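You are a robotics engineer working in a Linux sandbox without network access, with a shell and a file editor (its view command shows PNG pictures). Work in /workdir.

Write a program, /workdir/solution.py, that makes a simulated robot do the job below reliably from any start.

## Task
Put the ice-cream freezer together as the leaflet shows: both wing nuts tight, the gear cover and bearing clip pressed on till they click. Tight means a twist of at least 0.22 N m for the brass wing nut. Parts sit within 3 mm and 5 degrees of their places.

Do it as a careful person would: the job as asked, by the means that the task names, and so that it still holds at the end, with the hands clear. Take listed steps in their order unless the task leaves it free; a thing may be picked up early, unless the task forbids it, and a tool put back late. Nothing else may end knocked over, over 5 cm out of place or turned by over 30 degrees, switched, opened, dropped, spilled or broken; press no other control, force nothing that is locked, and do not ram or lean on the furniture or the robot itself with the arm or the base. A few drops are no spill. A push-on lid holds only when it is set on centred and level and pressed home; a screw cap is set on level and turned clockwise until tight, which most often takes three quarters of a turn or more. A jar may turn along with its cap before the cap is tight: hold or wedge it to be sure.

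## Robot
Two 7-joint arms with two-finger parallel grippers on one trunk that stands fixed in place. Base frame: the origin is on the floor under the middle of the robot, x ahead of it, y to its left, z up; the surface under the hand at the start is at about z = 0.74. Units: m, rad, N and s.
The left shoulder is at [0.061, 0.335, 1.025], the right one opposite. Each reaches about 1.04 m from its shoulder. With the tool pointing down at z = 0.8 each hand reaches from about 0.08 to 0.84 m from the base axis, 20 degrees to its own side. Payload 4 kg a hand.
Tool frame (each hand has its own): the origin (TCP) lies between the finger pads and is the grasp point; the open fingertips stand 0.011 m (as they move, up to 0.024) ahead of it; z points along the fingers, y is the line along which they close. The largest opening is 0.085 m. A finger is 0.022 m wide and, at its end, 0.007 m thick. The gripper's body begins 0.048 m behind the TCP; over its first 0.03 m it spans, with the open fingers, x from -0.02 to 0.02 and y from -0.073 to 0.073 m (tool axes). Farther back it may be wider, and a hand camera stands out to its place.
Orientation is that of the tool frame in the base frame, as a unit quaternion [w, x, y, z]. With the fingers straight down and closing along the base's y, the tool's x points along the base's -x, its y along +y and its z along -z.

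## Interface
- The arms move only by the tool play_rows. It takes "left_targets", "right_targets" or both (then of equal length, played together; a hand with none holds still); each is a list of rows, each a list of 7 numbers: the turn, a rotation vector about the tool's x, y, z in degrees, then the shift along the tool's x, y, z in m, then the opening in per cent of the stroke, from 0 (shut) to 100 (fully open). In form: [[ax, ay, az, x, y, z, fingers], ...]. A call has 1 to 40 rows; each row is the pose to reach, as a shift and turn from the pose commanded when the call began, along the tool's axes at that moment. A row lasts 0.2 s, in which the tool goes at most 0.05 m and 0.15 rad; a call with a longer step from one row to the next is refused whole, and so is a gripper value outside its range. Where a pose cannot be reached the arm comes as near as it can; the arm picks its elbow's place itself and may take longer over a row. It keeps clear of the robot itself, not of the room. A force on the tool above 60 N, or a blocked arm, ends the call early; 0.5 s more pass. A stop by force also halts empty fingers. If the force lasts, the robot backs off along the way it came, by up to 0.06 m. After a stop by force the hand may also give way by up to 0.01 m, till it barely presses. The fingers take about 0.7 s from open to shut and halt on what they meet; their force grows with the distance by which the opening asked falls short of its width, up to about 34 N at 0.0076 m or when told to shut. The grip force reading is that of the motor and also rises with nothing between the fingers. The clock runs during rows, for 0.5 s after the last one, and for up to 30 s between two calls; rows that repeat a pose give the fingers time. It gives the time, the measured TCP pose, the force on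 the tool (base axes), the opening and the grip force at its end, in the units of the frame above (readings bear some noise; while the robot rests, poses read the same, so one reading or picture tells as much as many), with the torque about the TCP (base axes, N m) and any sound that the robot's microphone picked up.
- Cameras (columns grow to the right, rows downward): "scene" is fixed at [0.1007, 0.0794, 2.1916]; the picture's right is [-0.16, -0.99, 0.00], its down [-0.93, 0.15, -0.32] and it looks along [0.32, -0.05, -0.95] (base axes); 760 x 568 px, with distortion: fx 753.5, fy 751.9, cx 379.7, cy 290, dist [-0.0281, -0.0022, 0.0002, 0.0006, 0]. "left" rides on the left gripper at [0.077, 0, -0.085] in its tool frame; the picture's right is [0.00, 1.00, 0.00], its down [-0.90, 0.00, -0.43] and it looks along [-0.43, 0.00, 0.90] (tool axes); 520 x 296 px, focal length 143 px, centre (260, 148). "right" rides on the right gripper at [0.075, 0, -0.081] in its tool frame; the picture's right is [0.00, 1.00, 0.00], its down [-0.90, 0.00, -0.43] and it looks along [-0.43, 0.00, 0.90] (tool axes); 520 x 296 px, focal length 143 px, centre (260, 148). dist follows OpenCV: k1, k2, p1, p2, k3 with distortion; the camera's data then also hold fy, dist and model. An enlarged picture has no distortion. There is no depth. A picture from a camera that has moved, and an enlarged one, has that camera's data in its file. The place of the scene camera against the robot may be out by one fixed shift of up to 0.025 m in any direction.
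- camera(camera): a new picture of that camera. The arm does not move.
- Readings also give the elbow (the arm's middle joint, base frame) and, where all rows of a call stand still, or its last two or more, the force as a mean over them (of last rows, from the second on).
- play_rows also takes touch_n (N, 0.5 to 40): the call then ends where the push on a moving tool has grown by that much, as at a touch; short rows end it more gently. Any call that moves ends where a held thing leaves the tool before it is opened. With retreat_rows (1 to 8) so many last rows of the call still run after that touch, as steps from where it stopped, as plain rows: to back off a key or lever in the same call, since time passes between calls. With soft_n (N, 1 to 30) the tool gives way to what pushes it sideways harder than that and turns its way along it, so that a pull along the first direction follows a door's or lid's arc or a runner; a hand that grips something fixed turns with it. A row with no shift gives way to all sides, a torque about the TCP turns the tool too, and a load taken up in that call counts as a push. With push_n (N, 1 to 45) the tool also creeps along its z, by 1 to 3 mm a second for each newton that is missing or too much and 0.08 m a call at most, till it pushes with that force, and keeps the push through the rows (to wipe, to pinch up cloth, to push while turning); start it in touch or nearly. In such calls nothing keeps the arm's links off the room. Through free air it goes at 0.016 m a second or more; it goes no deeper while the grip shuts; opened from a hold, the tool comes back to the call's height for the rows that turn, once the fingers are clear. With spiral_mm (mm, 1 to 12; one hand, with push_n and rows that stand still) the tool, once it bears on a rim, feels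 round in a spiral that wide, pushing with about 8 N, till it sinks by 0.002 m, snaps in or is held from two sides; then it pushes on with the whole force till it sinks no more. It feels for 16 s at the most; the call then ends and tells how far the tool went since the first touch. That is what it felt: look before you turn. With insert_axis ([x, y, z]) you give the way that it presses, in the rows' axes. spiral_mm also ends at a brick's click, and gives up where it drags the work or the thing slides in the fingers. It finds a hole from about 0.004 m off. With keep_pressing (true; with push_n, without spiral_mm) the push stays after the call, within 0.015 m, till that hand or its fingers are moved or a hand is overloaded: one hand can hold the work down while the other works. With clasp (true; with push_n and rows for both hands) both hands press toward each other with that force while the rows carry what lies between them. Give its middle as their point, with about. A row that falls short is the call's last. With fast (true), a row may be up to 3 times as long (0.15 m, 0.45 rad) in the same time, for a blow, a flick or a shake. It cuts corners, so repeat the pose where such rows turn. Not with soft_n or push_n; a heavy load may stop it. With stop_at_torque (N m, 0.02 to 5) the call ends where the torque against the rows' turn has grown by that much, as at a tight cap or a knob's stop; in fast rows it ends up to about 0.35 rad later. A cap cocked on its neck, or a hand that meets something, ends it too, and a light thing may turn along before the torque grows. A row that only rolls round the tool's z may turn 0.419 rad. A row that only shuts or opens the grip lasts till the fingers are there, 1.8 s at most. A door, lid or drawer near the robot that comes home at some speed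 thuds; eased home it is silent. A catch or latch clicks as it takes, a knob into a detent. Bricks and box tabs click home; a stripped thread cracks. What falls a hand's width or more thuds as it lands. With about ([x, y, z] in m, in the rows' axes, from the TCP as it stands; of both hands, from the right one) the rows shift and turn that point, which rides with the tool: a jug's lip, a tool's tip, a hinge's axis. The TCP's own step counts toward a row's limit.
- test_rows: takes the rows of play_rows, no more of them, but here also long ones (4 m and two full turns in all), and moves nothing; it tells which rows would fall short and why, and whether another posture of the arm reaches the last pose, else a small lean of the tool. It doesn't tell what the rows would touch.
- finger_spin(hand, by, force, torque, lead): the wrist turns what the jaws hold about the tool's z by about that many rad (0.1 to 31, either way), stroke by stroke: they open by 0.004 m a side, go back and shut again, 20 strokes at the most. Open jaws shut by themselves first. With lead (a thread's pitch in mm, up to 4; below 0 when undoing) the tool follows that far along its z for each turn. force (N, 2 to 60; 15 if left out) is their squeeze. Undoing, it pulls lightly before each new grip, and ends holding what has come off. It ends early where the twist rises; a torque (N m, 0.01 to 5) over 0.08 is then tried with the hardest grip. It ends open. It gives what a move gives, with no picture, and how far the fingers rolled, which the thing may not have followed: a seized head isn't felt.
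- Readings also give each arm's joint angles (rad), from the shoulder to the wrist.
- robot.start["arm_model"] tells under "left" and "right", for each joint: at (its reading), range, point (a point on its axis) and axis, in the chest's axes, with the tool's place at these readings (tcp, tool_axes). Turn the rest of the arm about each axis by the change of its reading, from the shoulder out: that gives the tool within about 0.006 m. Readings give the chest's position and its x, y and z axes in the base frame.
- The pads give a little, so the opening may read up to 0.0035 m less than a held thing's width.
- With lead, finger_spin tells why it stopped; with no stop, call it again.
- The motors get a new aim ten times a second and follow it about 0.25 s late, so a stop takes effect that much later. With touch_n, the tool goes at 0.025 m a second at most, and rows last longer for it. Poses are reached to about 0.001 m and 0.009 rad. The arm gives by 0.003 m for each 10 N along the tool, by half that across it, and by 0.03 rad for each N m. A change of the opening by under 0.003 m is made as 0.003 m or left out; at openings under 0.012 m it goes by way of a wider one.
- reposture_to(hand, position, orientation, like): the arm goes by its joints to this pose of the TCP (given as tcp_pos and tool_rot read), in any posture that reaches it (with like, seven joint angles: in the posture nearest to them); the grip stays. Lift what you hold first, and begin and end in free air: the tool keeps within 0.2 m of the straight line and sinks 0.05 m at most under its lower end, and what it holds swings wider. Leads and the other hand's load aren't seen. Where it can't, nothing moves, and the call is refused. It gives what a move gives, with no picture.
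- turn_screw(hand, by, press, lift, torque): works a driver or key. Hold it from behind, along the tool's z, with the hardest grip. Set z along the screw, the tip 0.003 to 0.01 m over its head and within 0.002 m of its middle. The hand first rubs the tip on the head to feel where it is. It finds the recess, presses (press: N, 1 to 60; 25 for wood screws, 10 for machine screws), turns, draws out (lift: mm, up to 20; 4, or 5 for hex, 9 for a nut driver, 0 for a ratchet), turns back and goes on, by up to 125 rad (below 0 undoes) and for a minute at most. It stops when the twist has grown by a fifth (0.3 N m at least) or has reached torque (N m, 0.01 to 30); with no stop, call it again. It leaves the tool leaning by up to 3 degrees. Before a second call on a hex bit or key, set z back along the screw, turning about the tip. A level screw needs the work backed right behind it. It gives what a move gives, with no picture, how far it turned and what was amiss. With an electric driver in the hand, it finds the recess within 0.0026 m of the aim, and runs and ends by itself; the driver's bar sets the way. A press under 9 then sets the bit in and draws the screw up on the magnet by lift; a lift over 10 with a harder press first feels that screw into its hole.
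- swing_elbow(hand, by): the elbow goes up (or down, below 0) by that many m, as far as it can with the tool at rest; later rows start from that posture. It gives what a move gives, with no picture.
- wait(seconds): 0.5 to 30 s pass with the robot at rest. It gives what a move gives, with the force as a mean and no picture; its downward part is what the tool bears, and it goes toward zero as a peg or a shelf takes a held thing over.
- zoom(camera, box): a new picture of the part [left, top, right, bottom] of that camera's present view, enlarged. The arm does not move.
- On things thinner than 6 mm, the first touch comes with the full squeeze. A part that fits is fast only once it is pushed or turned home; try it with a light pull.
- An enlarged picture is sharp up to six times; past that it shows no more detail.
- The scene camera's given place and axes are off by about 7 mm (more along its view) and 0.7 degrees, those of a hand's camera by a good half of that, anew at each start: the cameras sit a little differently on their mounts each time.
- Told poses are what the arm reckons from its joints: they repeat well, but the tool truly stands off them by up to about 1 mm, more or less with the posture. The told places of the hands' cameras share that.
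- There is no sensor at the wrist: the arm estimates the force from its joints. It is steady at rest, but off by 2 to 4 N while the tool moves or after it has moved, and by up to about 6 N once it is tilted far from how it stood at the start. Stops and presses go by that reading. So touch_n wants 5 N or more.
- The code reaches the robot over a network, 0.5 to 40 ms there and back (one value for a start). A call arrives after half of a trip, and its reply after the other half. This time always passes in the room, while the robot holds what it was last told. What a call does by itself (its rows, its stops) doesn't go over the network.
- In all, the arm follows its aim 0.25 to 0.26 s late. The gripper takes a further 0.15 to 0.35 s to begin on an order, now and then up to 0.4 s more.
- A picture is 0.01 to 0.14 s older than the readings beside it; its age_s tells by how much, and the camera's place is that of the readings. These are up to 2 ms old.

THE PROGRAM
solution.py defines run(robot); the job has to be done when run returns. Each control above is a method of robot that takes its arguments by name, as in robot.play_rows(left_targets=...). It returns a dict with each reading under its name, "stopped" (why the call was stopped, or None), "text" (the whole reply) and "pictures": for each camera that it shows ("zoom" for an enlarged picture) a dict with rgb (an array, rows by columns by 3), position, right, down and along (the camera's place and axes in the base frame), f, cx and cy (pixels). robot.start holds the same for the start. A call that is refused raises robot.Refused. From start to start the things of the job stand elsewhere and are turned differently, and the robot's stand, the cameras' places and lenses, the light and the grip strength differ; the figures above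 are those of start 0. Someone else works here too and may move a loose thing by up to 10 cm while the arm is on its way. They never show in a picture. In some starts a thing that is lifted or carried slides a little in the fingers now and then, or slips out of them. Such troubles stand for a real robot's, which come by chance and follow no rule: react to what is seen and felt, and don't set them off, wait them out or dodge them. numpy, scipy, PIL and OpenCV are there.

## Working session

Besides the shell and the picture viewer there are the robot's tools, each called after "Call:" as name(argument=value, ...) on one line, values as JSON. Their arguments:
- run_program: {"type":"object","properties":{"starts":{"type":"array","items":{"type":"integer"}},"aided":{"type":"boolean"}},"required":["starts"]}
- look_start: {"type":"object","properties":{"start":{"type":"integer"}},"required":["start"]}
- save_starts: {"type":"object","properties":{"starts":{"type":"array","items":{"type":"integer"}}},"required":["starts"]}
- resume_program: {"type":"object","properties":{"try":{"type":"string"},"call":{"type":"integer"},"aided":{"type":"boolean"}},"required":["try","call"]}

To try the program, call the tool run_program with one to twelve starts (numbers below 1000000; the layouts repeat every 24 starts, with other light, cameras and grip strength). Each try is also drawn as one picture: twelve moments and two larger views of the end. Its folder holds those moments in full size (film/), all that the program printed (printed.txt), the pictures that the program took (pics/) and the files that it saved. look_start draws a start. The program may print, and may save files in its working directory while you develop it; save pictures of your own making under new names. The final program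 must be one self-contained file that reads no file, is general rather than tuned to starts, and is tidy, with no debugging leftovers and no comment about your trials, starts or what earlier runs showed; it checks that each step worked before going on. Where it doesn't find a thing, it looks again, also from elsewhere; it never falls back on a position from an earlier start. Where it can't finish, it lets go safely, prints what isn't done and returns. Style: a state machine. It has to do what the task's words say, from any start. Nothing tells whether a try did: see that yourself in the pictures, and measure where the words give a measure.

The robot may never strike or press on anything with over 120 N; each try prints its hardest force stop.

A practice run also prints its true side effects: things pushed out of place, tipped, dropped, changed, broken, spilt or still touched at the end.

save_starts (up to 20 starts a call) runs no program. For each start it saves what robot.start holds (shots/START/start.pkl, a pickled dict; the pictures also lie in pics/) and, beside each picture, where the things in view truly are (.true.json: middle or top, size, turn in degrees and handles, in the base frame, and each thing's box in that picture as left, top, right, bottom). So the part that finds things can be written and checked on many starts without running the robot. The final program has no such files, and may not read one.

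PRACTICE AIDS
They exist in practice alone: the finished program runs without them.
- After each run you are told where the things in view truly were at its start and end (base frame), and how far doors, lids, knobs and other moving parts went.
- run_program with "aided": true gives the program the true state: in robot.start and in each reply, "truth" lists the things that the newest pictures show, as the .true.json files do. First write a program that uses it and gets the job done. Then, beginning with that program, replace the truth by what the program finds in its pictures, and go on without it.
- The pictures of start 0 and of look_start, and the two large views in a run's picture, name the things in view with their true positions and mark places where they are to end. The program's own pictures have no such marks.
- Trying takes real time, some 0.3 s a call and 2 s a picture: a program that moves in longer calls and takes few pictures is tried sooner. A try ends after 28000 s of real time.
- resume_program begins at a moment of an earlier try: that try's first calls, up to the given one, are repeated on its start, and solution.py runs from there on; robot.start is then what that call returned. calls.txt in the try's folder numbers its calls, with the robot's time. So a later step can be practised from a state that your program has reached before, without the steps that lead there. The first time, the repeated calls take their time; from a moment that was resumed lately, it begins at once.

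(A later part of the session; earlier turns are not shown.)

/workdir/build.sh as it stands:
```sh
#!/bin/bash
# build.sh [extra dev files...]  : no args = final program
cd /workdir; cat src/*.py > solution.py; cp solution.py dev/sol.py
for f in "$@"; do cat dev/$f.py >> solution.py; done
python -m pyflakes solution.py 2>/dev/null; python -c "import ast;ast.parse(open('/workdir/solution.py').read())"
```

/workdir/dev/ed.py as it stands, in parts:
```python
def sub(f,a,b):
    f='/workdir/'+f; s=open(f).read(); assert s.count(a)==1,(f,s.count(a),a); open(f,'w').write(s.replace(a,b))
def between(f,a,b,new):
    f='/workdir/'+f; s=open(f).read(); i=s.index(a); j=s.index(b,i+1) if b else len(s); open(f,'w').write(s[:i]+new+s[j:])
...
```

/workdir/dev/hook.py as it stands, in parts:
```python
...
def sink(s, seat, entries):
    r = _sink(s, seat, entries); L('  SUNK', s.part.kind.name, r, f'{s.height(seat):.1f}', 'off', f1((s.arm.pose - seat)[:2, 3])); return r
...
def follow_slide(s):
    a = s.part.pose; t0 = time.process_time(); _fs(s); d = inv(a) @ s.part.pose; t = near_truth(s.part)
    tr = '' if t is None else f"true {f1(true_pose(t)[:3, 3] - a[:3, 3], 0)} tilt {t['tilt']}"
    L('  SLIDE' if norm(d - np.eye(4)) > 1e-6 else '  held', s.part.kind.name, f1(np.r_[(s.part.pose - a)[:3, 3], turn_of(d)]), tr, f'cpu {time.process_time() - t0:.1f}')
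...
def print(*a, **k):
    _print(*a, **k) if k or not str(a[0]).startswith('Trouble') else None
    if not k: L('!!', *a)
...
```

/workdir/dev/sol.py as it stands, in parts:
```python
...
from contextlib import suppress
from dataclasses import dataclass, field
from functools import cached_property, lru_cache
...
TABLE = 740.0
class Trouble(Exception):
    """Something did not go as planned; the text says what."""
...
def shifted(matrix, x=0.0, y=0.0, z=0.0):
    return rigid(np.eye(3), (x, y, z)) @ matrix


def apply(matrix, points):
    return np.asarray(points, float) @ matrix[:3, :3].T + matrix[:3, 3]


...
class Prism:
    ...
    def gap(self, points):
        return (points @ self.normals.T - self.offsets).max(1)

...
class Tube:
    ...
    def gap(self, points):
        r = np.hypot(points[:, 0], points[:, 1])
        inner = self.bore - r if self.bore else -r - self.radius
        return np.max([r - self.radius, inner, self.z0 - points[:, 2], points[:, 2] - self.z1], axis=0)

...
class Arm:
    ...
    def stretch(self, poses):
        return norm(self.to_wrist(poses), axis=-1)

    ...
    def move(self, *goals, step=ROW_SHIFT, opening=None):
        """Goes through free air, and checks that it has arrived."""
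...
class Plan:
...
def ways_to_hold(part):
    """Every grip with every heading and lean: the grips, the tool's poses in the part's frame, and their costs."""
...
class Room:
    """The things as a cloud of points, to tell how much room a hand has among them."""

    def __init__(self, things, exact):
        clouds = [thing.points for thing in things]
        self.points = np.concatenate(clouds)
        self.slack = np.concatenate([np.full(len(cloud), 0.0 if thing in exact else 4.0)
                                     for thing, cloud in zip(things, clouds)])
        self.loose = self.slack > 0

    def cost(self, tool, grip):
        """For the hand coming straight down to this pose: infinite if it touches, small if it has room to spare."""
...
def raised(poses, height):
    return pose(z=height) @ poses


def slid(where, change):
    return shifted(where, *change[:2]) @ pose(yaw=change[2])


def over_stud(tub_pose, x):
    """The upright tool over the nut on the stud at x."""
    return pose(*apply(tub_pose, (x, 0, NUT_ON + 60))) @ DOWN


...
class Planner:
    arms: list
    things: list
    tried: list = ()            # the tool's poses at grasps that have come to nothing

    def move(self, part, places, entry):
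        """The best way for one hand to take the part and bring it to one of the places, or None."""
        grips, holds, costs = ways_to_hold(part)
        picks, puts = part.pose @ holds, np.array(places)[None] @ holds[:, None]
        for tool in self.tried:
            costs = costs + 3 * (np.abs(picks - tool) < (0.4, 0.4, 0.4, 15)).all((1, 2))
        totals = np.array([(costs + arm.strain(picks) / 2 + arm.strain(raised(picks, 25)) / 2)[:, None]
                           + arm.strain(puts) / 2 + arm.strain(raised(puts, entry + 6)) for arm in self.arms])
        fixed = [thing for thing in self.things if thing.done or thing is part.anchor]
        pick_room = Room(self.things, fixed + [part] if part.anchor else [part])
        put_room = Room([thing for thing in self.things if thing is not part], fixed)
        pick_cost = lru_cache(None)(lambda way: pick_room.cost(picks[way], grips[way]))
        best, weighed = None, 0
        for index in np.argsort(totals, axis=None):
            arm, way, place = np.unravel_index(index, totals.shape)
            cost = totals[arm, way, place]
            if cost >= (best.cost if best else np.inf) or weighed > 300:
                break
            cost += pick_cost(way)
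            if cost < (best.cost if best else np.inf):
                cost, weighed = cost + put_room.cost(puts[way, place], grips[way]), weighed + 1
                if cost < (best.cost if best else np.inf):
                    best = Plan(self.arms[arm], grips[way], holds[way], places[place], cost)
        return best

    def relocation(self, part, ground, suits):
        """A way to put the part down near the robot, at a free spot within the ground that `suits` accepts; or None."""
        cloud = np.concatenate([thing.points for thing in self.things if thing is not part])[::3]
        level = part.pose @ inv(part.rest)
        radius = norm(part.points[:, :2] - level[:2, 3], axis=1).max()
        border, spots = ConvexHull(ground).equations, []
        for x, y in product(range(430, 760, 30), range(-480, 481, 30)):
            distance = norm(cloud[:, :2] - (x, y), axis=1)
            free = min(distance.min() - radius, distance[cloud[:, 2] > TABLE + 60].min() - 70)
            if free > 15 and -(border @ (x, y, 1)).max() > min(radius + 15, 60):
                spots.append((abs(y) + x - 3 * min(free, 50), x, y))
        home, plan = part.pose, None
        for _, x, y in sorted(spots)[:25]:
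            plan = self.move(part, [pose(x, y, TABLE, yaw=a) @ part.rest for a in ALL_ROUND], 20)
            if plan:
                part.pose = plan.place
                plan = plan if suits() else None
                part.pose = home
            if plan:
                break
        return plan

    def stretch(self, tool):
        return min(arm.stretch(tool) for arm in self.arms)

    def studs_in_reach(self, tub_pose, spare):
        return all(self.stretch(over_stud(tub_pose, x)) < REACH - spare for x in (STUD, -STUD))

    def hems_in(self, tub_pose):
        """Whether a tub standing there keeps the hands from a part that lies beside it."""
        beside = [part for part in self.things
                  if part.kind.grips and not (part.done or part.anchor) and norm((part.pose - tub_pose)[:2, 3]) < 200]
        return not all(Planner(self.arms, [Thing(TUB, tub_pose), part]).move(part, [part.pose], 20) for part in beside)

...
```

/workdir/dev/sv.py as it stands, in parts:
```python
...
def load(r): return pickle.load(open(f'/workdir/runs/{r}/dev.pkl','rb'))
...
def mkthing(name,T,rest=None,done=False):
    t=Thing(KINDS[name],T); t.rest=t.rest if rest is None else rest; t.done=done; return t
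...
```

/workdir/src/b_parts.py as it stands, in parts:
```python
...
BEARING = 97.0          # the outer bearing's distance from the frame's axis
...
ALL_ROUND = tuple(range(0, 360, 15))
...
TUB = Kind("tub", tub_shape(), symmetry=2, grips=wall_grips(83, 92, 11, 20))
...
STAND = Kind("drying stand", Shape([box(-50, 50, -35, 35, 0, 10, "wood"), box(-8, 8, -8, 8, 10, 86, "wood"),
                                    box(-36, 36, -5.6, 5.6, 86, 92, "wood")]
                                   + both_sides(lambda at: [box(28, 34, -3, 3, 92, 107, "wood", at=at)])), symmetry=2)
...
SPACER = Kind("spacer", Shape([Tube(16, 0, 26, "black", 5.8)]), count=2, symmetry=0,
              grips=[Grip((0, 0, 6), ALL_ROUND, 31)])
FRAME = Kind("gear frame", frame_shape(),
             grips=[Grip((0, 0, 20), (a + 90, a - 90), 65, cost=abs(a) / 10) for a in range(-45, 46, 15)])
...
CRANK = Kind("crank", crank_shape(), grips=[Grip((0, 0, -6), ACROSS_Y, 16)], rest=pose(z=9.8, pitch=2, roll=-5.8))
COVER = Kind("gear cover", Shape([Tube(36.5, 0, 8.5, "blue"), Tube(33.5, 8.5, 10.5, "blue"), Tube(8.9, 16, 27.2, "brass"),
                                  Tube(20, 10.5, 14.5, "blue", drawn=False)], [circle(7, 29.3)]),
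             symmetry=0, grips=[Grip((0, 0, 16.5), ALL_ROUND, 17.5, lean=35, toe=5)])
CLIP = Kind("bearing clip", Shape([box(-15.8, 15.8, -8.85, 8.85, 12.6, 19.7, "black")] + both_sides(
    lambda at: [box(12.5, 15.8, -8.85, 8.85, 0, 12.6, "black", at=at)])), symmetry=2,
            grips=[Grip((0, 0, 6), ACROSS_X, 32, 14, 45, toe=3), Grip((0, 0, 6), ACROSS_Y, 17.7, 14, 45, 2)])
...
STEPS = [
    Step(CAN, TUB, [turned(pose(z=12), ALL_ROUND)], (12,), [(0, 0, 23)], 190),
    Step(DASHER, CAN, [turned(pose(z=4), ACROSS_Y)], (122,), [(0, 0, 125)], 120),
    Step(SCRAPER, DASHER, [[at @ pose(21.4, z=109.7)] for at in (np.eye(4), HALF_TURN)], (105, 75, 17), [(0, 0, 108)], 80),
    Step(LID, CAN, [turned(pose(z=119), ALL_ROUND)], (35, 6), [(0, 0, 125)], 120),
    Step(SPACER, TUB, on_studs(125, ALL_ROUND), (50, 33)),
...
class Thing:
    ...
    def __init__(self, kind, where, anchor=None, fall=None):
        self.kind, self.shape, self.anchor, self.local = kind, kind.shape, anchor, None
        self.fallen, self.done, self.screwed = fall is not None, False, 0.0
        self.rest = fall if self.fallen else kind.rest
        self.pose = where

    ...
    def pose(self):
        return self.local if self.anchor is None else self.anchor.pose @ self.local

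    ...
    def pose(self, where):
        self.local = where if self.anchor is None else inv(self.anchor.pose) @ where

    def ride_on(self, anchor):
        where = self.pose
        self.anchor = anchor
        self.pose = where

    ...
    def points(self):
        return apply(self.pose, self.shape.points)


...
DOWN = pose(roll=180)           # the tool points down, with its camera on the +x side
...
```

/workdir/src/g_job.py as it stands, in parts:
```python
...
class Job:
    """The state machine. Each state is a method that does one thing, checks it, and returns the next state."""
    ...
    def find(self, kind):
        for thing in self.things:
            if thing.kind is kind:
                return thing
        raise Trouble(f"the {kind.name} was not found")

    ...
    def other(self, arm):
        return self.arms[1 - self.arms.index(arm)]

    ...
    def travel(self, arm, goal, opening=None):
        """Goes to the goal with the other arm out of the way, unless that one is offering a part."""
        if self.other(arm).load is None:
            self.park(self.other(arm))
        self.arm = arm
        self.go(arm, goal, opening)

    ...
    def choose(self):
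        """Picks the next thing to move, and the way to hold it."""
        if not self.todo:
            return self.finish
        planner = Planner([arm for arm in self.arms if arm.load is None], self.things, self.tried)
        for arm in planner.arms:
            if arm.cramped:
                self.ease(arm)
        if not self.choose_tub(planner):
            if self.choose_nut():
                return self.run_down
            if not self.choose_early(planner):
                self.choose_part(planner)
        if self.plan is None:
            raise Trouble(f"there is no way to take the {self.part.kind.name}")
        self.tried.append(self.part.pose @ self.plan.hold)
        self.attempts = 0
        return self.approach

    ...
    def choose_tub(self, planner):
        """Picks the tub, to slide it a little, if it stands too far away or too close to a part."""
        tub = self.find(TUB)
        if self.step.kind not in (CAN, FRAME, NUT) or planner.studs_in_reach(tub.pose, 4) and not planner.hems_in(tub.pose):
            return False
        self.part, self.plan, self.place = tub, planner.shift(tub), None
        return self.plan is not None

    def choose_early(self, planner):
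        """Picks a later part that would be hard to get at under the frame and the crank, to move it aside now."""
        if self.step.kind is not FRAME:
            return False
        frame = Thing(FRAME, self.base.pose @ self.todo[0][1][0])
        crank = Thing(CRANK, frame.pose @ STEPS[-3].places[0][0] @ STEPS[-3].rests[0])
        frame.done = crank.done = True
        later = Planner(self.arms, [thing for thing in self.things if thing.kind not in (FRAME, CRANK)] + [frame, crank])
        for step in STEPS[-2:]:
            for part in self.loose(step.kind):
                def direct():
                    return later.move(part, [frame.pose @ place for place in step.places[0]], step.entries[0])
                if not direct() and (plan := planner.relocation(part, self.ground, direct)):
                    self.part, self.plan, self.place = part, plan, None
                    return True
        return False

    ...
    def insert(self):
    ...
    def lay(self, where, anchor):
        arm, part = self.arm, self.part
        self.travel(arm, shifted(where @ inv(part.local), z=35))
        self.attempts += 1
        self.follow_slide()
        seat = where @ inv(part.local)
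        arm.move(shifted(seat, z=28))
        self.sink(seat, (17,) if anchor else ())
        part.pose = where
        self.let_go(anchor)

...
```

View /workdir/pics/m.png

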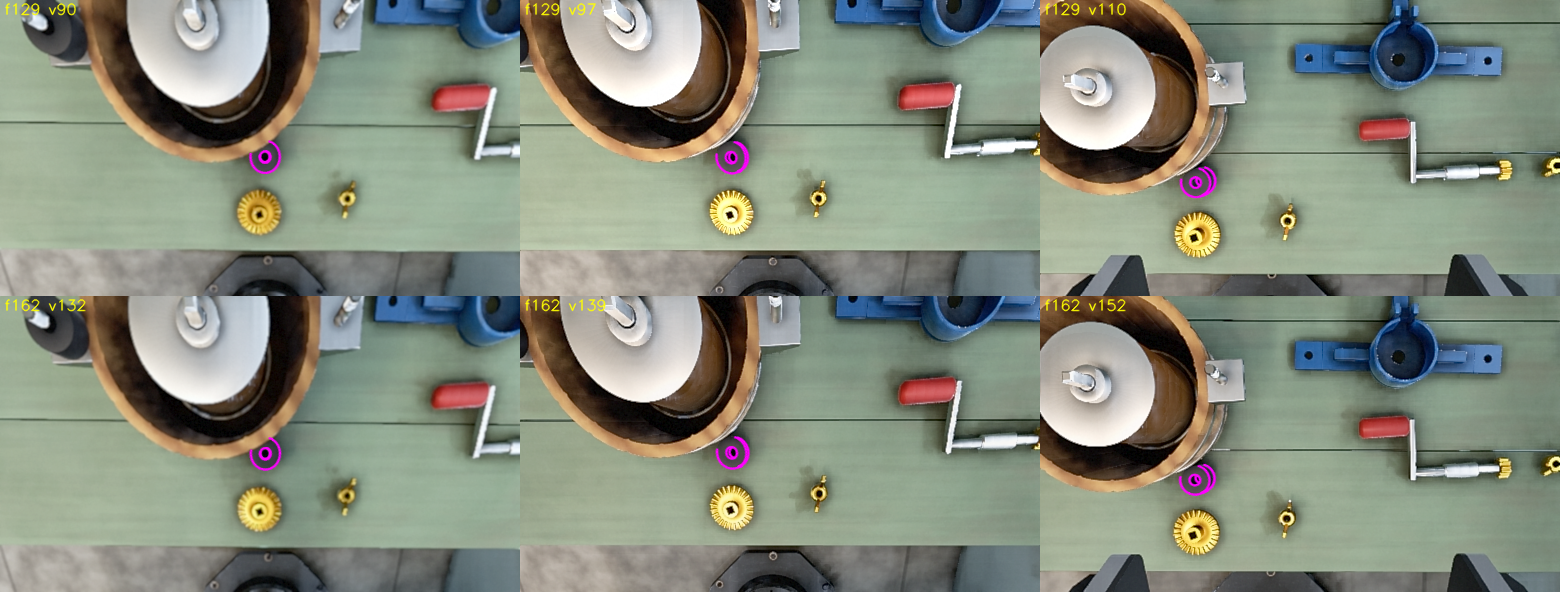

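```bash
cd /workdir && for r in runs/01[0-9]_*; do [ -f $r/log.txt ] && grep -B1 "slipped out" $r/log.txt | grep -v "^--" | cut -c1-175 | sed "s|^|${r#runs/} |"; done | head -60; ls runs | grep -c "01[678]"
```

```text
016_start51 [480  709.2]   r 6r  (826.7 -139.6 795.2 65.3 -34.8 0.1) e(0.4 0.5 0.2 0.0 -0.0 0.0) F(1 0 -3) Tz0.12 w29.6 J55,69,1145 stopped in row 6 (right hand): the held thing left the 
016_start51 [480  709.2] !! Trouble: the wing nut has slipped out of the fingers
017_start74 [910 1488.9]   l 23r  (479.8 -123.2 983.5 -71.7 -1.5 4.6) e(-117.9 -278.3 -10.5 1.7 -4.3 -43.9) F(-0 -1 0) Tz-0.18 w0.0 J81,14,1323 stopped in row 13 (left hand): the held thi
017_start74 [910 1488.9] !! Trouble: the crank has slipped out of the fingers
017_start76 [671 1003.0]   r 22r  (501.7 -343.6 986.8 21.2 -5.4 -0.1) e(-42.2 -363.1 -14.0 -0.1 -0.1 -20.2) F(1 -1 -0) Tz0.01 w0.0 J61,28,1425 stopped in row 9 (right hand): the held thin
017_start76 [671 1003.0] !! Trouble: the crown gear has slipped out of the fingers
017_start76 [714 1064.7]   r 24r  (499.1 -354.5 957.7 -30.9 -5.0 0.1) e(-29.1 -421.1 -44.2 0.1 -0.0 -28.3) F(1 0 0) Tz-0.06 w0.0 J56,-25,1420 stopped in row 6 (right hand): the held thing
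017_start76 [714 1064.7] !! Trouble: the crown gear has slipped out of the fingers
017_start83 [777 1199.2]   r reposture_to {'position': [0.4, -0.45, 1.08], 'orientation': [0.0, 1.0, 0.0, 0.0], 'like': [-0.33, 0.15, 0.0, 1.55, 0.0, 1.4, 0.33]} (400.3 -450.2 1079.5 0.1 
017_start83 [777 1199.2] !! Trouble: the wing nut has slipped out of the fingers
017_start84 [357  565.9]   r 6r  (640.9 -170.6 805.9 -45.5 -30.0 0.1) e(-0.5 0.2 0.3 0.1 -0.0 0.0) F(-1 -0 -1) Tz-0.17 w55.7 J38,-89,1288 stopped in row 6 (right hand): the held thing lef
017_start84 [357  565.9] !! Trouble: the gear frame has slipped out of the fingers
017_start84 [577  928.0]   r 22r  (845.0 -247.9 950.6 6.4 -29.9 -0.1) e(214.1 -319.7 -43.6 0.1 -0.1 -33.0) F(-2 0 2) Tz0.01 w0.0 J47,-1,1287 stopped in row 6 (right hand): the held thing 
017_start84 [577  928.0] !! Trouble: the wing nut has slipped out of the fingers
017_start89 [287  444.9]   r 6r  (507.4 155.1 795.2 105.3 0.1 -0.1) e(1.0 0.6 0.7 0.2 0.0 0.0) F(0 1 0) Tz-0.11 w0.0 J68,54,1224 stopped in row 6 (right hand): the held thing left the too
017_start89 [287  444.9] !! Trouble: the spacer has slipped out of the fingers
017_start89 [894 1362.3]   r 29r  (559.5 -279.7 910.9 96.2 -17.7 -6.1) e(-36.2 -350.1 -86.3 -6.2 -3.5 91.7) F(0 0 1) Tz0.02 w0.0 J52,101,1375 stopped in row 5 (right hand): the held thing
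017_start89 [894 1362.3] !! Trouble: the crank has slipped out of the fingers
018_start84 [629  950.1]   r 25r  (700.0 -390.8 886.9 -27.7 -15.1 0.2) e(102.9 -439.4 -116.0 0.1 -0.1 -73.6) F(-1 -1 2) Tz0.02 w0.0 J49,-21,1328 stopped in row 4 (right hand): the held th
018_start84 [629  950.1] !! Trouble: the crown gear has slipped out of the fingers
018_start84 [737 1105.2]   r 19r  (818.4 -151.2 986.3 15.3 -19.5 -0.2) e(231.4 -182.3 -22.3 1.5 -4.2 -14.4) F(-3 -0 1) Tz-0.21 w0.0 J79,4,1235 stopped in row 7 (right hand): the held thin
018_start84 [737 1105.2] !! Trouble: the gear cover has slipped out of the fingers
018_start85 [307  466.2]   r 19r  (727.8 -207.1 975.1 4.8 -15.0 -0.5) e(175.9 -226.8 -14.6 -0.0 -0.1 4.6) F(-1 0 -1) Tz-0.14 w0.0 J65,-3,1329 stopped in row 9 (right hand): the held thing
018_start85 [307  466.2] !! Trouble: the gear frame has slipped out of the fingers
018_start89 [319  481.7]   r 24r  (505.6 154.8 924.1 105.0 -0.3 0.2) e(-69.4 122.0 -55.4 0.1 0.0 72.1) F(-1 -0 1) Tz0.01 w0.0 J85,55,1263 stopped in row 5 (right hand): the held thing lef
018_start89 [319  481.7] !! Trouble: the spacer has slipped out of the fingers
22
```

```bash
cd /workdir && cat dev/sum.sh; for r in 016 017 018; do sh dev/sum.sh $r 2>/dev/null | cut -c1-150; done | head -120
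```

```text
#!/bin/bash
# sum.sh RUN : troubles and slides of each start
for d in /workdir/runs/$1_start*; do echo "--- ${d##*/}"; grep -h "!!\|SLIDE\|SUNK.*False\|Traceback\|Error" $d/log.txt | grep -v "put together" | sed 's/ cpu.*//; s/Trouble: //; s/^\[ *\([0-9]*\) *[0-9.]*\] */\1 /' | cut -c1-130 | awk '{k=$0; sub(/^[0-9]+ /,"",k); if(k!=p)print; p=k}'; done
--- 016_start20
730 !! the bearing clip is not where it was
792 !! the bearing clip was not found
1213 !! Not done: bearing clip
1213 !! left 1 t 1804.5
--- 016_start5
186 SLIDE lid (-0.6 0.5 -1.1 0.4 -0.1 0.0) true (-1 1 -1) tilt 1
291 SUNK gear frame False 17.5 off (1.0 0.3)
299 SLIDE gear frame (-2.7 -1.8 0.7 -5.9 -3.9 0.3) true (0 -0 -18) tilt 7
735 SLIDE bearing clip (-5.5 -0.0 2.5 23.1 0.0 -0.1) true (0 1 -0) tilt 0
761 !! left 0 t 1147.0
--- 016_start51
126 SUNK scraper False 76.7 off (-0.3 -0.7)
132 SLIDE scraper (-0.3 -2.1 -1.2 -0.1 3.5 -0.5) true (0 -3 -2) tilt 3
480 !! the wing nut has slipped out of the fingers
762 !! the tub is not where it was
764 SLIDE bearing clip (-1.9 -0.8 1.3 7.1 -0.0 -0.1) true (1 -1 1) tilt 0
774 SUNK bearing clip False 3.3 off (0.2 -0.1)
819 !! the gear frame is not where it was
821 SLIDE bearing clip (-3.4 -1.3 0.7 11.5 -0.0 0.0) true (1 -1 -0) tilt 0
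870 !! the left arm could not reach its goal
875 SLIDE bearing clip (-1.1 -0.5 2.5 -9.8 0.1 0.2) true (-1 -2 -0) tilt 0
883 SUNK bearing clip False 3.8 off (0.0 -0.1)
931 SLIDE bearing clip (0.2 0.1 0.4 -1.0 -0.0 -0.0) true (0 0 0) tilt 0
954 !! the bearing clip does not click home
995 !! the fingers did not close on the bearing clip
1057 !! the bearing clip was not found
1238 !! Not done: bearing clip
1238 !! left 1 t 1823.0
--- 016_start57
50 !! the cream cylinder is not where it was
200 SUNK scraper False 84.8 off (4.3 -1.1)
206 SLIDE scraper (0.2 1.7 1.7 -0.5 -22.8 -0.9) true (-3 -33 5) tilt 23
786 SLIDE bearing clip (-5.1 0.6 2.9 23.0 0.0 0.1) true (0 1 0) tilt 0
818 !! left 0 t 1240.0
--- 017_start72
611 !! the wing nut is not on its stud
673 !! the wing nut was not found
1094 !! Not done: wing nut, crown gear, crank, gear cover, bearing clip
1094 !! left 5 t 1841.2
--- 017_start74
141 SUNK scraper False 75.1 off (0.5 -0.8)
148 SLIDE scraper (0.2 -0.2 -0.6 -0.7 1.1 -0.8) true (-0 -1 -0) tilt 1
315 !! the right arm was stopped: stopped in row 7 (right hand): the arm was blocked; the commanded pose is now the measured one
318 SLIDE gear frame (-6.1 -1.6 0.1 -10.2 -6.8 1.1) true (-2 -1 -32) tilt 12
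368 !! the right arm was stopped: stopped in row 7 (right hand): the arm was blocked; the commanded pose is now the measured one
872 SUNK crown gear False 14.3 off (0.3 -0.2)
879 SLIDE crown gear (0.3 0.0 3.1 -2.2 1.2 -0.0) true (1 -0 1) tilt 0
910 !! the crank has slipped out of the fingers
958 SLIDE crank (-3.2 1.6 -6.9 0.1 -8.5 0.2) true (-41 69 -198) tilt 90
1068 !! left 0 t 1697.0
--- 017_start76
331 SUNK gear frame False 4.1 off (0.3 -0.8)
340 SLIDE gear frame (0.5 0.7 0.5 1.1 1.6 0.0) true (0 -0 -4) tilt 2
671 !! the crown gear has slipped out of the fingers
902 !! left 0 t 1301.3
--- 017_start78
324 SUNK gear frame False 20.5 off (-0.6 -1.0)
821 !! left 0 t 1207.9
--- 017_start79
660 !! the crank is not where it was
709 SLIDE crank (-1.7 1.4 -1.5 -0.1 -1.9 0.6) true (-48 60 -198) tilt 90
821 !! left 0 t 1229.4
--- 017_start80
50 !! the cream cylinder is not where it was
216 !! the scraper is not in its place
247 !! there is no way to take the scraper
298 SUNK scraper False 74.0 off (-0.2 -0.2)
305 SLIDE scraper (0.0 0.1 0.3 -0.5 0.5 -0.7) true (-0 -1 1) tilt 1
942 !! left 0 t 1446.2
--- 017_start83
180 !! the lid is not where it was
521 !! the wing nut is not in its place
574 !! the wing nut is not on its stud
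773 !! the tub is not where it was
775 !! the right arm could not reach its goal
777 !! the wing nut has slipped out of the fingers
808 !! the tub was not found again
959 !! Not done: wing nut, crown gear, crank, gear cover, bearing clip
959 !! left 5 t 1506.3
--- 017_start84
170 SLIDE scraper (0.4 0.3 -0.6 -0.3 0.2 -2.2) true (1 2 -1) tilt 1
307 !! the right arm could not reach its goal
311 SLIDE gear frame (-1.2 -0.7 -0.2 -2.9 -1.7 0.5) true (0 -1 -9) tilt 3
357 !! the gear frame has slipped out of the fingers
577 !! the wing nut has slipped out of the fingers
799 !! the wing nut is not on its stud
861 !! the wing nut was not found
1222 !! Not done: wing nut, crown gear, crank, gear cover, bearing clip
1222 !! left 5 t 1991.4
--- 017_start85
161 SLIDE scraper (-0.1 -1.4 -1.9 0.5 3.4 0.5) true (0 -0 -3) tilt 3
216 !! the spacer is not where it was
344 SUNK gear frame False 18.9 off (1.9 0.4)
353 SLIDE gear frame (-3.6 -1.2 -0.4 -7.6 -2.8 0.1) true (-0 0 -19) tilt 9
363 SUNK gear frame False 11.3 off (3.6 -2.5)
372 SLIDE gear frame (-3.7 -2.2 -2.6 -10.2 -4.8 -2.2) true (1 -1 -30) tilt 11
758 SLIDE crank (-0.6 0.3 0.1 2.6 3.9 0.4) true (70 -25 -198) tilt 85
870 !! the bearing clip does not click home
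1032 !! left 0 t 1518.2
--- 017_start86
325 SLIDE bearing clip (0.1 -0.1 -3.0 0.0 0.2 -0.1) true (-0 1 -3) tilt 2
716 SLIDE crank (0.1 0.2 -7.7 0.3 2.6 -0.4) true (75 -22 -198) tilt 83
823 !! the bearing clip does not click home
990 !! left 0 t 1398.2
--- 017_start87
319 SUNK gear frame False 4.3 off (0.8 0.3)
686 SLIDE crank (-0.2 0.4 1.0 0.1 -1.8 0.5) true (-64 38 -199) tilt 90
703 !! the gear cover is not where it was
830 !! left 0 t 1247.0
--- 017_start89
63 SLIDE cream cylinder (-1.3 -0.8 1.0 -0.4 0.7 0.1) true (1 1 -1) tilt 1
68 SUNK cream cylinder False 6.4 off (0.8 -0.2)
105 SLIDE dasher (0.2 -0.4 2.0 0.0 0.2 4.9) true (0 2 -3) tilt 1
114 SUNK dasher False 3.0 off (-0.2 -0.3)
121 SLIDE dasher (-0.8 0.5 -0.3 0.3 -0.3 0.7) true (0 1 -4) tilt 0
287 !! the spacer has slipped out of the fingers
400 SUNK gear frame False 4.0 off (-0.1 -0.8)
409 SLIDE gear frame (0.5 0.7 0.3 1.2 1.7 0.2) true (0 -0 -3) tilt 2
424 SUNK gear frame False 4.0 off (-0.0 -1.0)
```

```bash
cd /workdir && cat dev/ed.py dev/mkresume.py; (python3 dev/plantest.py "range(0,12)" > /tmp/p1.txt &  python3 dev/plantest.py "range(12,24)" > /tmp/p2.txt; wait); cat /tmp/p1.txt /tmp/p2.txt
```

```text
def sub(f,a,b):
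    f='/workdir/'+f; s=open(f).read(); assert s.count(a)==1,(f,s.count(a),a); open(f,'w').write(s.replace(a,b))
def between(f,a,b,new):
    f='/workdir/'+f; s=open(f).read(); i=s.index(a); j=s.index(b,i+1) if b else len(s); open(f,'w').write(s[:i]+new+s[j:])
J='src/g_job.py'; P='src/b_parts.py'; V='src/c_vision.py'; A='src/d_arm.py'; S='src/e_search.py'; L='src/f_plan.py'; G='src/a_geometry.py'
"""mkresume.py RUN CALL -> dev/resume.py : restores the job's state as it was at that call (must be at a `choose`)"""
import sys,pickle,numpy as np
r,c=sys.argv[1],int(sys.argv[2]); D=pickle.load(open(f'/workdir/runs/{r}/dev.pkl','rb'))
told={v['side']:v['told_mount'].tolist() for v in D['views']}; told={**{k:v['told_mount'].tolist() for v in pickle.load(open(f'/workdir/runs/{sys.argv[3]}/dev.pkl','rb'))['views'] for k in [v['side']]},**told} if len(sys.argv)>3 else told
if 'snaps' in D:
    S=[s for s in D['snaps'] if s['call']<=c][-1]; things=S['things']; mounts=S['mounts']; assert S['call']==c,[s['call'] for s in D['snaps']]
    told=D['told']; print('todo',len(S['todo']))
else:
    F=[f for f in D['fits'] if D['views'][f['views'][-1]]['call']<=c][-1]; mounts=F['mounts']
    things=[(*t,None) for t in F['others']+[(F['kind'],F['after'],F['rest'],True)]]
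open('/workdir/dev/resume.py','w').write(f'''
R_TOLD={told}; R_MOUNTS={ {k:v.tolist() for k,v in mounts.items()} }
R_THINGS={[(t[0],t[1].tolist(),t[2].tolist(),bool(t[3]),t[4]) for t in things]}
KINDS={{k.name:k for k in list(globals().values()) if isinstance(k,Kind)}}
_init=Arm.__init__
def init(s,robot,side):
    robot.start.setdefault('pictures',{{}})[side]=dict(right=(1,0,0),down=(0,1,0),along=(0,0,1))
    if side+'_tool_rot' not in robot.start: robot.start.update({{k:v for k,v in robot.wait(seconds=0.5).items() if k!='pictures'}})
    _init(s,robot,side); s.told_mount=np.array(R_TOLD[side]); s.mount=np.array(R_MOUNTS[side]); s.opening=min(s.width,85)
Arm.__init__=init
def wake(s):
    for n,T,rest,done,a in R_THINGS:
        t=Thing(KINDS[n],np.array(T)); t.rest=np.array(rest); t.done=done; s.things.append(t)
    for t,(n,T,rest,done,a) in zip(s.things,R_THINGS):
        if a is not None: t.ride_on(s.things[a])
        elif done and t.kind is not TUB: t.ride_on(s.find(next(x.base for x in STEPS if x.kind is t.kind)))
    s.todo=[(STEPS[a],STEPS[a].places[b]) for a,b in {S['todo']}]; s.calibrated=True; s.ground=[p[:2] for t in s.things for p in t.points if p[2]<TABLE+2]; s.finger_views=dict.fromkeys(s.arms)
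    return s.choose
Job.wake=wake
''')
0: >tubL0[-15.   0.  75.] cylL0 dasL-10 scrL-5 scrL-15 lidL-5 spaL-10 spaL-10 fraR10 nutR0 nutR-20 geaL-5 craL0 covR-25 cliR0 11s
1: cylL0 dasL0 scrL0 scrL0 lidL0 spaL0 spaL-5 fraR0 nutL0 nutR-5 geaL0 craR-25 covR-35 cliR-30 10s
2: >tubL0[-60.   0.  60.] cylL0 dasL-5 scrL0 scrL0 lidL0 spaL-10 spaR-25 fraR20 nutR-15 nutR-30 geaR-15 craL0 covL0 cliR-20 13s
3: cylL0 dasL0 scrL0 scrL0 lidL0 spaR0 spaL0 fraR-15 nutR0 nutR-35 geaL0 craL-5 covL-15 cliR-30 2s
4: cylL-20 dasL0 scrL0 scrL0 lidL0 spaL-10 spaL0 >cliR-15[520. 270.] fraR-5 nutR0 nutR-15 geaR-5 craR-15 covR-5 cliL-5 2s
5: cylL0 dasL0 scrL-20 scrL-30 lidL0 spaL0 spaL0 fraR-5 nutR0 nutR-15 geaR-5 craL0 covR-20 cliL-10 1s
6: cylL0 dasL0 scrL0 scrL-20 lidL0 spaL0 spaR0 >covL-15[490. -90.] fraR-10 nutL0 nutR-25 geaR-10 craR-20 covL0 cliR-25 3s
7: >tubL0[-15.   0.  75.] cylL0 dasL-5 scrL0 scrL0 lidL0 spaL0 spaL0 fraR15 nutR0 nutL-10 geaL0 craL0 covR-20 cliL-20 1s
8: cylL0 dasL-25 scrL-5 scrL-15 lidL-5 spaR0 spaL-10 >covR-15[460.  90.] fraR0 nutR0 nutR0 geaR0 craR-20 covR0 cliR-10 4s
9: cylL-20 dasR-10 scrL-15 scrL-25 lidL-10 spaL0 spaL-25 fraR0 nutR0 nutR-15 geaR0 craR-5 covL-30 cliR-10 9s
10: cylL-10 dasL0 scrL0 scrL0 lidL0 spaL0 spaL0 fraR0 nutR0 nutR-15 geaL0 craL0 covR-20 cliL-10 3s
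11: cylL0 dasL0 scrL0 scrL0 lidL0 spaL0 spaL-5 >covL-15[550. -90.] fraR-15 nutR-5 nutL0 geaL-10 craR-25 covL0 cliR-30 5s
12: >tubL0[ 0.  0. 45.] cylL0 dasL-5 scrL0 scrL-10 lidL0 spaR0 spaL0 fraR15 nutR0 nutR-30 geaR-15 craL-5 covR-15 cliR-25 1s
13: cylL-20 dasL-10 scrL0 scrL-5 lidL0 spaL0 spaL-10 fraR-15 nutR-5 nutR-25 geaL-10 craR-25 covR-35 cliL-30 7s
14: cylL0 dasR-5 scrL-10 scrL-20 lidR-5 spaR0 spaL0 >cliR-30[460.  60.] fraR-25 nutR0 nutR-5 geaR0 craR-15 covR0 cliR-15 1s
15: >tubL0[-60.   0.  75.] cylL0 dasL-5 scrL-10 scrL-15 lidL0 spaR0 spaL-5 fraR15 nutR0 nutL-15 geaR-15 craL0 covR-35 cliR0 10s
16: >tubR0[-15. -15.   0.] cylL-10 dasL0 scrL0 scrL0 lidL0 spaL0 spaR-5 fraR-20 nutL0 nutR0 geaR0 craR-5 covR0 cliR-10 5s
17: cylL-25 dasL-20 scrL0 scrL-5 lidL0 spaL0 spaR0 >cliR-35[ 550. -120.] fraR-10 nutR0 nutL0 geaL0 craR-20 covR-10 cliL-15 6s
18: cylL-10 dasL0 scrL-5 scrL-20 lidL0 spaL0 spaL0 >fraR-30[550. 360.] fraL0 nutR0 nutR-25 geaL-5 craL-5 covR-15 cliR-35 6s
19: cylL0 dasL0 scrL0 scrL0 lidL0 spaL0 spaR0 fraR0 nutR0 nutR-10 geaL-15 craL0 covR-20 cliL-10 2s
20: >tubR0[-30.  45.  15.] cylL-20 dasL-5 scrL0 scrL-5 lidL0 spaL0 spaR-20 >cliR-20[ 520. -120.] fraR-15 nutR0 nutR-10 geaL-25 craR-15 covR-5 cliL-15 43s
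21: cylL0 dasL0 scrL0 scrL0 lidL0 spaL0 spaL-10 fraR-5 nutR0 nutR-15 geaL0 craR-20 covR-25 cliR-25 6s
22: >tubL0[ 0.  0. 60.] cylL0 dasL-5 scrL-5 scrL-20 lidL0 spaR0 spaL0 fraR-20 nutR0 nutL-25 geaL0 craL0 covR-15 cliR-5 1s
23: cylL-25 dasL-5 scrL-5 scrL-10 lidL-20 spaL0 spaL-15 fraR-10 nutR0 nutL0 geaR-10 craR-20 covR-10 cliR25 1s
```

```bash
cd /workdir && cp -r src /tmp/src_018 && python3 - <<'E'
import sys; sys.path.insert(0,'dev')
from ed import *
sub(L,'''    def __init__(self, things, exact):
        clouds = [thing.points for thing in things]
        self.points = np.concatenate(clouds)
        self.slack = np.concatenate([np.full(len(cloud), 0.0 if thing in exact else 4.0)
''','''    def __init__(self, things, exact, slack):
        clouds = [thing.points for thing in things]
        self.points = np.concatenate(clouds)
        self.slack = np.concatenate([np.full(len(cloud), 0.0 if thing in exact else slack)
''')
sub(L,'''def over_stud(''','''def would_suit(thing, where, suits):
    """What the test `suits` says with the thing standing there."""
    home, thing.pose = thing.pose, where
    verdict, thing.pose = suits(), home
    return verdict


def over_stud(''')
sub(L,'''    tried: list = ()            # the tool's poses at grasps that have come to nothing
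''','''    slack: float                # how far the hand keeps from things whose places are not known exactly
    tried: list = ()            # the tool's poses at grasps that have come to nothing

    def can_take(self, part, among):
        """Whether a hand can get at the part with these things about it."""
        grips, holds, _ = ways_to_hold(part)
        picks, room = part.pose @ holds, Room({*among, part}, [part], self.slack)
        strain = np.min([arm.strain(picks) + arm.strain(raised(picks, 25)) for arm in self.arms], axis=0)
        return any(room.cost(picks[way], grips[way]) < np.inf for way in np.flatnonzero(strain < np.inf))
''')
sub(L,'''fixed + [part] if part.anchor else [part])
        put_room = Room([thing for thing in self.things if thing is not part], fixed)''','''fixed + [part] if part.anchor else [part], self.slack)
        put_room = Room([thing for thing in self.things if thing is not part], fixed, self.slack)''')
between(L,'''        home, plan = part.pose, None
''','''    def stretch(self, tool):''','''        for _, x, y in sorted(spots)[:25]:
            plan = self.move(part, [pose(x, y, TABLE, yaw=a) @ part.rest for a in ALL_ROUND], 20)
            if plan and would_suit(part, plan.place, suits):
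                return plan
        return None

''')
between(L,'''    def hems_in(self''',None,'''    def leaves_room(self, tub):
        """Whether the tub lets the hands get at every part that lies beside it."""
        return all(self.can_take(part, [tub]) for part in self.things
                   if part.kind.grips and not (part.done or part.anchor) and norm((part.pose - tub.pose)[:2, 3]) < 200)

    def shift(self, tub, suits):
        """The smallest slide and turn of the tub that `suits` accepts and that keeps both studs within reach, or None."""
        others = [thing for thing in self.things if not thing.done]
        room, loose = Room(self.things, [tub], self.slack), Room(others, [], self.slack)
        cloud = loose.points[norm(loose.points[:, :2] - tub.pose[:2, 3], axis=1) < 260]
        grips, holds, costs = ways_to_hold(tub)
        shifts = []
        for change in product(range(45, -121, -15), range(-60, 61, 15), range(-90, 91, 15)):
            goal = slid(tub.pose, change)
            if self.studs_in_reach(goal, 12):
                clip = self.stretch(over_stud(goal @ pose(yaw=90), BEARING))
                shifts.append((np.hypot(*change[:2]) / 25 + abs(change[2]) / 30 + max(clip - 700, 0) / 25, change))
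        for _, change in sorted(shifts)[:250]:
            path = np.array([slid(tub.pose, np.multiply(change, share)) for share in np.linspace(0, 1, 9)])
            gaps = [tub.shape.gap(apply(inv(where), cloud)).min(initial=99) for where in path]
            if min(gaps) < min(10, gaps[0]) or not would_suit(tub, path[-1], lambda: suits() and self.leaves_room(tub)):
                continue
            totals = np.array([3 * costs + arm.strain(raised(path[None] @ holds[:, None], 30)).max(1) for arm in self.arms])
            for index in np.argsort(totals, axis=None)[:60]:
                arm, way = np.unravel_index(index, totals.shape)
                if totals[arm, way] + room.cost(tub.pose @ holds[way], grips[way]) < np.inf and max(
                        loose.cost(where @ holds[way], grips[way]) for where in path[2::2]) < np.inf:
                    return Plan(self.arms[arm], grips[way], holds[way], path[-1])
        return None
''')
sub(J,'''        planner = Planner([arm for arm in self.arms if arm.load is None], self.things, self.tried)
''','''        planner = Planner([arm for arm in self.arms if arm.load is None], self.things, 4 if self.troubles < 3 else 1.5,
                          self.tried)
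''')
sub(J,'''        if self.plan is None:
            raise Trouble(f"there is no way to take the {self.part.kind.name}")
''','''        if self.plan is None and not self.choose_neighbour(planner):
            raise Trouble(f"there is no way to take the {self.part.kind.name}")
''')
sub(J,'''planner.studs_in_reach(tub.pose, 4) and not planner.hems_in(tub.pose):
            return False
        self.part, self.plan, self.place = tub, planner.shift(tub), None
        return self.plan is not None
''','''planner.studs_in_reach(tub.pose, 4) and planner.leaves_room(tub):
            return False
        self.part, self.plan, self.place = tub, planner.shift(tub, lambda: True), None
        return self.plan is not None

    def choose_neighbour(self, planner):
        """Picks a thing that keeps the hands from the part, to move it aside."""
        part, tub = self.part, self.find(TUB)
        for thing in sorted(self.things, key=lambda thing: norm(thing.middle - part.middle)):
            if thing is not part and thing.kind.grips and not thing.anchor and planner.can_take(
                    part, [other for other in self.things if other is not thing and not (other.done and thing is tub)]):
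                def free():
                    return roomy.can_take(part, self.things)
                roomy = replace(planner, slack=planner.slack + 6)
                if plan := planner.shift(tub, free) if thing is tub else planner.relocation(thing, self.ground, free):
                    self.part, self.plan, self.place = thing, plan, None
                    return True
        return False
''')
sub(J,'''        later = Planner(self.arms, [thing for thing in self.things if thing.kind not in (FRAME, CRANK)] + [frame, crank])
''','''        staying = [thing for thing in self.things if thing.done or thing.kind in (STAND, COVER, CLIP)]
        later = Planner(self.arms, staying + [frame, crank], 12)
''')
sub(J,'''        self.travel(arm, shifted(where @ inv(part.local), z=35))
        self.attempts += 1
        self.follow_slide()
        seat = where @ inv(part.local)
        arm.move(shifted(seat, z=28))
        self.sink(seat, (17,) if anchor else ())
''','''        self.travel(arm, shifted(where @ inv(part.local), z=50))
        self.attempts += 1
        self.follow_slide()
        self.sink(where @ inv(part.local), (17,) if anchor else ())
''')
sub(G,'import dataclass, field','import dataclass, field, replace')
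E
./build.sh hook
cat > dev/snaptest.py <<'E'
"""snaptest.py RUN CALL... : runs choose offline on a saved state"""
import sys,os,pickle,time; os.chdir('/tmp'); sys.path.insert(0,'/workdir/dev')
from surv import *
class R: Refused=Exception
def job_at(run,call):
    D=load(run); S=[s for s in D['snaps'] if s['call']<=call][-1]
    R.start=pickle.load(open('/workdir/shots/0/start.pkl','rb')); job=Job(R)
    for n,T,rest,done,a in S['things']: job.things.append(mkthing(n,T,rest,done))
    for t,(n,T,rest,done,a) in zip(job.things,S['things']):
        if a is not None: t.ride_on(job.things[a])
    job.todo=[(STEPS[a],STEPS[a].places[b]) for a,b in S['todo']]
    job.ground=[p[:2] for n,T,rest,done,a in D['snaps'][0]['things'] for p in mkthing(n,T).points if p[2]<TABLE+2]
    return job
def show(job):
    t0=time.time()
    try: job.choose()
    except Trouble as e: print('TROUBLE',e,f'{time.time()-t0:.0f}s'); return False
    p=job.part; e=lambda T: np.round(np.r_[T[:3,3],Rotation.from_matrix(T[:3,:3]).as_euler('ZYX',degrees=True)])
    print(p.kind.name,'aside'*(job.place is None),job.plan.arm.side,e(p.pose),'->',e(job.plan.place),'tool',e(p.pose@job.plan.hold@DOWN),'->',e(job.plan.place@job.plan.hold@DOWN),f'{time.time()-t0:.0f}s')
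    return True
if __name__=='__main__':
  for run,call in zip(sys.argv[1::2],sys.argv[2::2]):
    job=job_at(run,int(call))
    for _ in range(3):
        if not show(job) or job.place is not None: break
        job.part.pose=job.plan.place
E
python3 dev/snaptest.py 018_start89 381 018_start85 706 018_start85 339
```

```text
Still running in the background as job /tmp/bash_jobs.1000/ce3e59d0e400 (pid 7739).
```

```bash
cat /tmp/bash_jobs.1000/ce3e59d0e400/stdout /tmp/bash_jobs.1000/ce3e59d0e400/stderr; kill -- -$(cat /tmp/bash_jobs.1000/ce3e59d0e400/pid); cd /workdir; cat > /tmp/t.py <<'E'
import sys; sys.path.insert(0,'/workdir/dev')
from snaptest import *
job=job_at('018_start89',381); tub=job.find(TUB); sp=job.loose(SPACER)[0]
for t in job.things: print(t.kind.name,t.pose[:3,3].round(),t.done)
for slack in (4,10):
  pl=Planner(job.arms,job.things,slack)
  t0=time.time(); print(slack,pl.can_take(sp,job.things),time.time()-t0,flush=True)
  print(pl.can_take(sp,[t for t in job.things if not t.done]),time.time()-t0,flush=True)
  for ch in ((0,15,0),(0,30,0),(15,15,0),(15,30,0),(0,45,0),(0,60,0)):
    g=slid(tub.pose,ch); t0=time.time()
    print(ch,pl.studs_in_reach(g,12),would_suit(tub,g,lambda:(pl.can_take(sp,job.things),pl.leaves_room(tub))),round(time.time()-t0,1),flush=True)
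E
timeout 300 python3 /tmp/t.py
```

```text
tub [637.  72. 740.] True
lid [636.  71. 871.] True
cream cylinder [636.  71. 752.] True
dasher [638.  73. 756.] True
scraper [637.  96. 866.] True
scraper [639.  52. 866.] True
spacer [633. 170. 865.] True
drying stand [713. 481. 740.] False
gear frame [ 686. -200.  740.] False
crank [ 562. -271.  750.] False
gear cover [ 710. -420.  740.] False
crown gear [488.  30. 740.] False
spacer [551.  24. 740.] False
bearing clip [881. -33. 740.] False
wing nut [ 570. -377.  740.] False
wing nut [506. -76. 740.] False
4 False 4.311686992645264
True 4.322935342788696
(0, 15, 0) False (True, True) 0.2
(0, 30, 0) False (True, True) 0.1
(15, 15, 0) False (True, True) 0.1
(15, 30, 0) False (True, True) 0.1
(0, 45, 0) True (True, True) 0.1
(0, 60, 0) True (True, True) 0.1
10 False 4.409502029418945
True 4.42083740234375
(0, 15, 0) False (False, False) 6.4
(0, 30, 0) False (True, True) 0.2
(15, 15, 0) False (True, True) 0.1
(15, 30, 0) False (True, True) 0.1
(0, 45, 0) True (True, True) 0.1
(0, 60, 0) True (True, True) 0.1
```

```bash
cd /workdir; cat > /tmp/t.py <<'E'
import sys,cProfile,pstats,signal; sys.path.insert(0,'/workdir/dev')
from snaptest import *
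job=job_at(sys.argv[1],int(sys.argv[2]))
def h(*a): raise KeyboardInterrupt
signal.signal(signal.SIGALRM,h); signal.alarm(100)
pr=cProfile.Profile(); pr.enable()
try: show(job)
except KeyboardInterrupt: print('timeout')
pr.disable(); pstats.Stats(pr).sort_stats('cumtime').print_stats(12)
E
(python3 /tmp/t.py 018_start89 381 > /tmp/a.txt & python3 /tmp/t.py 018_start85 706 > /tmp/b.txt; wait); cat /tmp/a.txt /tmp/b.txt | grep -v "^$" | cut -c1-150
```

```text
timeout
         1183514 function calls (1182949 primitive calls) in 100.000 seconds
   Ordered by: cumulative time
   List reduced from 165 to 12 due to restriction <12>
   ncalls  tottime  percall  cumtime  percall filename:lineno(function)
       23    0.420    0.018  193.814    8.427 /workdir/dev/sol.py:1055(move)
        1    0.000    0.000  100.000  100.000 /workdir/dev/sol.py:1391(choose)
        1    0.000    0.000  100.000  100.000 /workdir/dev/sol.py:1411(choose_part)
        1    0.000    0.000  100.000  100.000 /workdir/dev/sol.py:1080(relocation)
     5833    0.027    0.000   99.254    0.017 /workdir/dev/sol.py:1066(<lambda>)
     5833    5.041    0.001   99.074    0.017 /workdir/dev/sol.py:1005(cost)
     5833    0.148    0.000   88.713    0.015 /workdir/dev/sol.py:221(gap)
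70005/70004   17.963    0.000   73.875    0.001 /workdir/dev/sol.py:121(gap)
   107299   59.533    0.001   59.533    0.001 {method 'reduce' of 'numpy.ufunc' objects}
    70190    0.058    0.000   55.913    0.001 {method 'max' of 'numpy.ndarray' objects}
    94066   13.063    0.000   13.088    0.000 /workdir/dev/sol.py:51(apply)
timeout
         1998780 function calls (1995900 primitive calls) in 100.000 seconds
   Ordered by: cumulative time
   List reduced from 198 to 12 due to restriction <12>
   ncalls  tottime  percall  cumtime  percall filename:lineno(function)
        1    0.000    0.000  100.000  100.000 /workdir/dev/snaptest.py:14(show)
        1    0.000    0.000  100.000  100.000 /workdir/dev/sol.py:1391(choose)
     5411    4.483    0.001   97.658    0.018 /workdir/dev/sol.py:1005(cost)
     6901    0.161    0.000   89.047    0.013 /workdir/dev/sol.py:221(gap)
    75544   24.927    0.000   75.111    0.001 /workdir/dev/sol.py:121(gap)
        1    0.000    0.000   55.271   55.271 /workdir/dev/sol.py:1452(choose_neighbour)
        1    0.064    0.064   55.259   55.259 /workdir/dev/sol.py:1108(shift)
   127582   53.396    0.000   53.396    0.000 {method 'reduce' of 'numpy.ufunc' objects}
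    75907    0.060    0.000   50.187    0.001 {method 'max' of 'numpy.ndarray' objects}
        1    0.000    0.000   44.729   44.729 /workdir/dev/sol.py:1411(choose_part)
       26    0.069    0.003   44.611    1.716 /workdir/dev/sol.py:1055(move)
```

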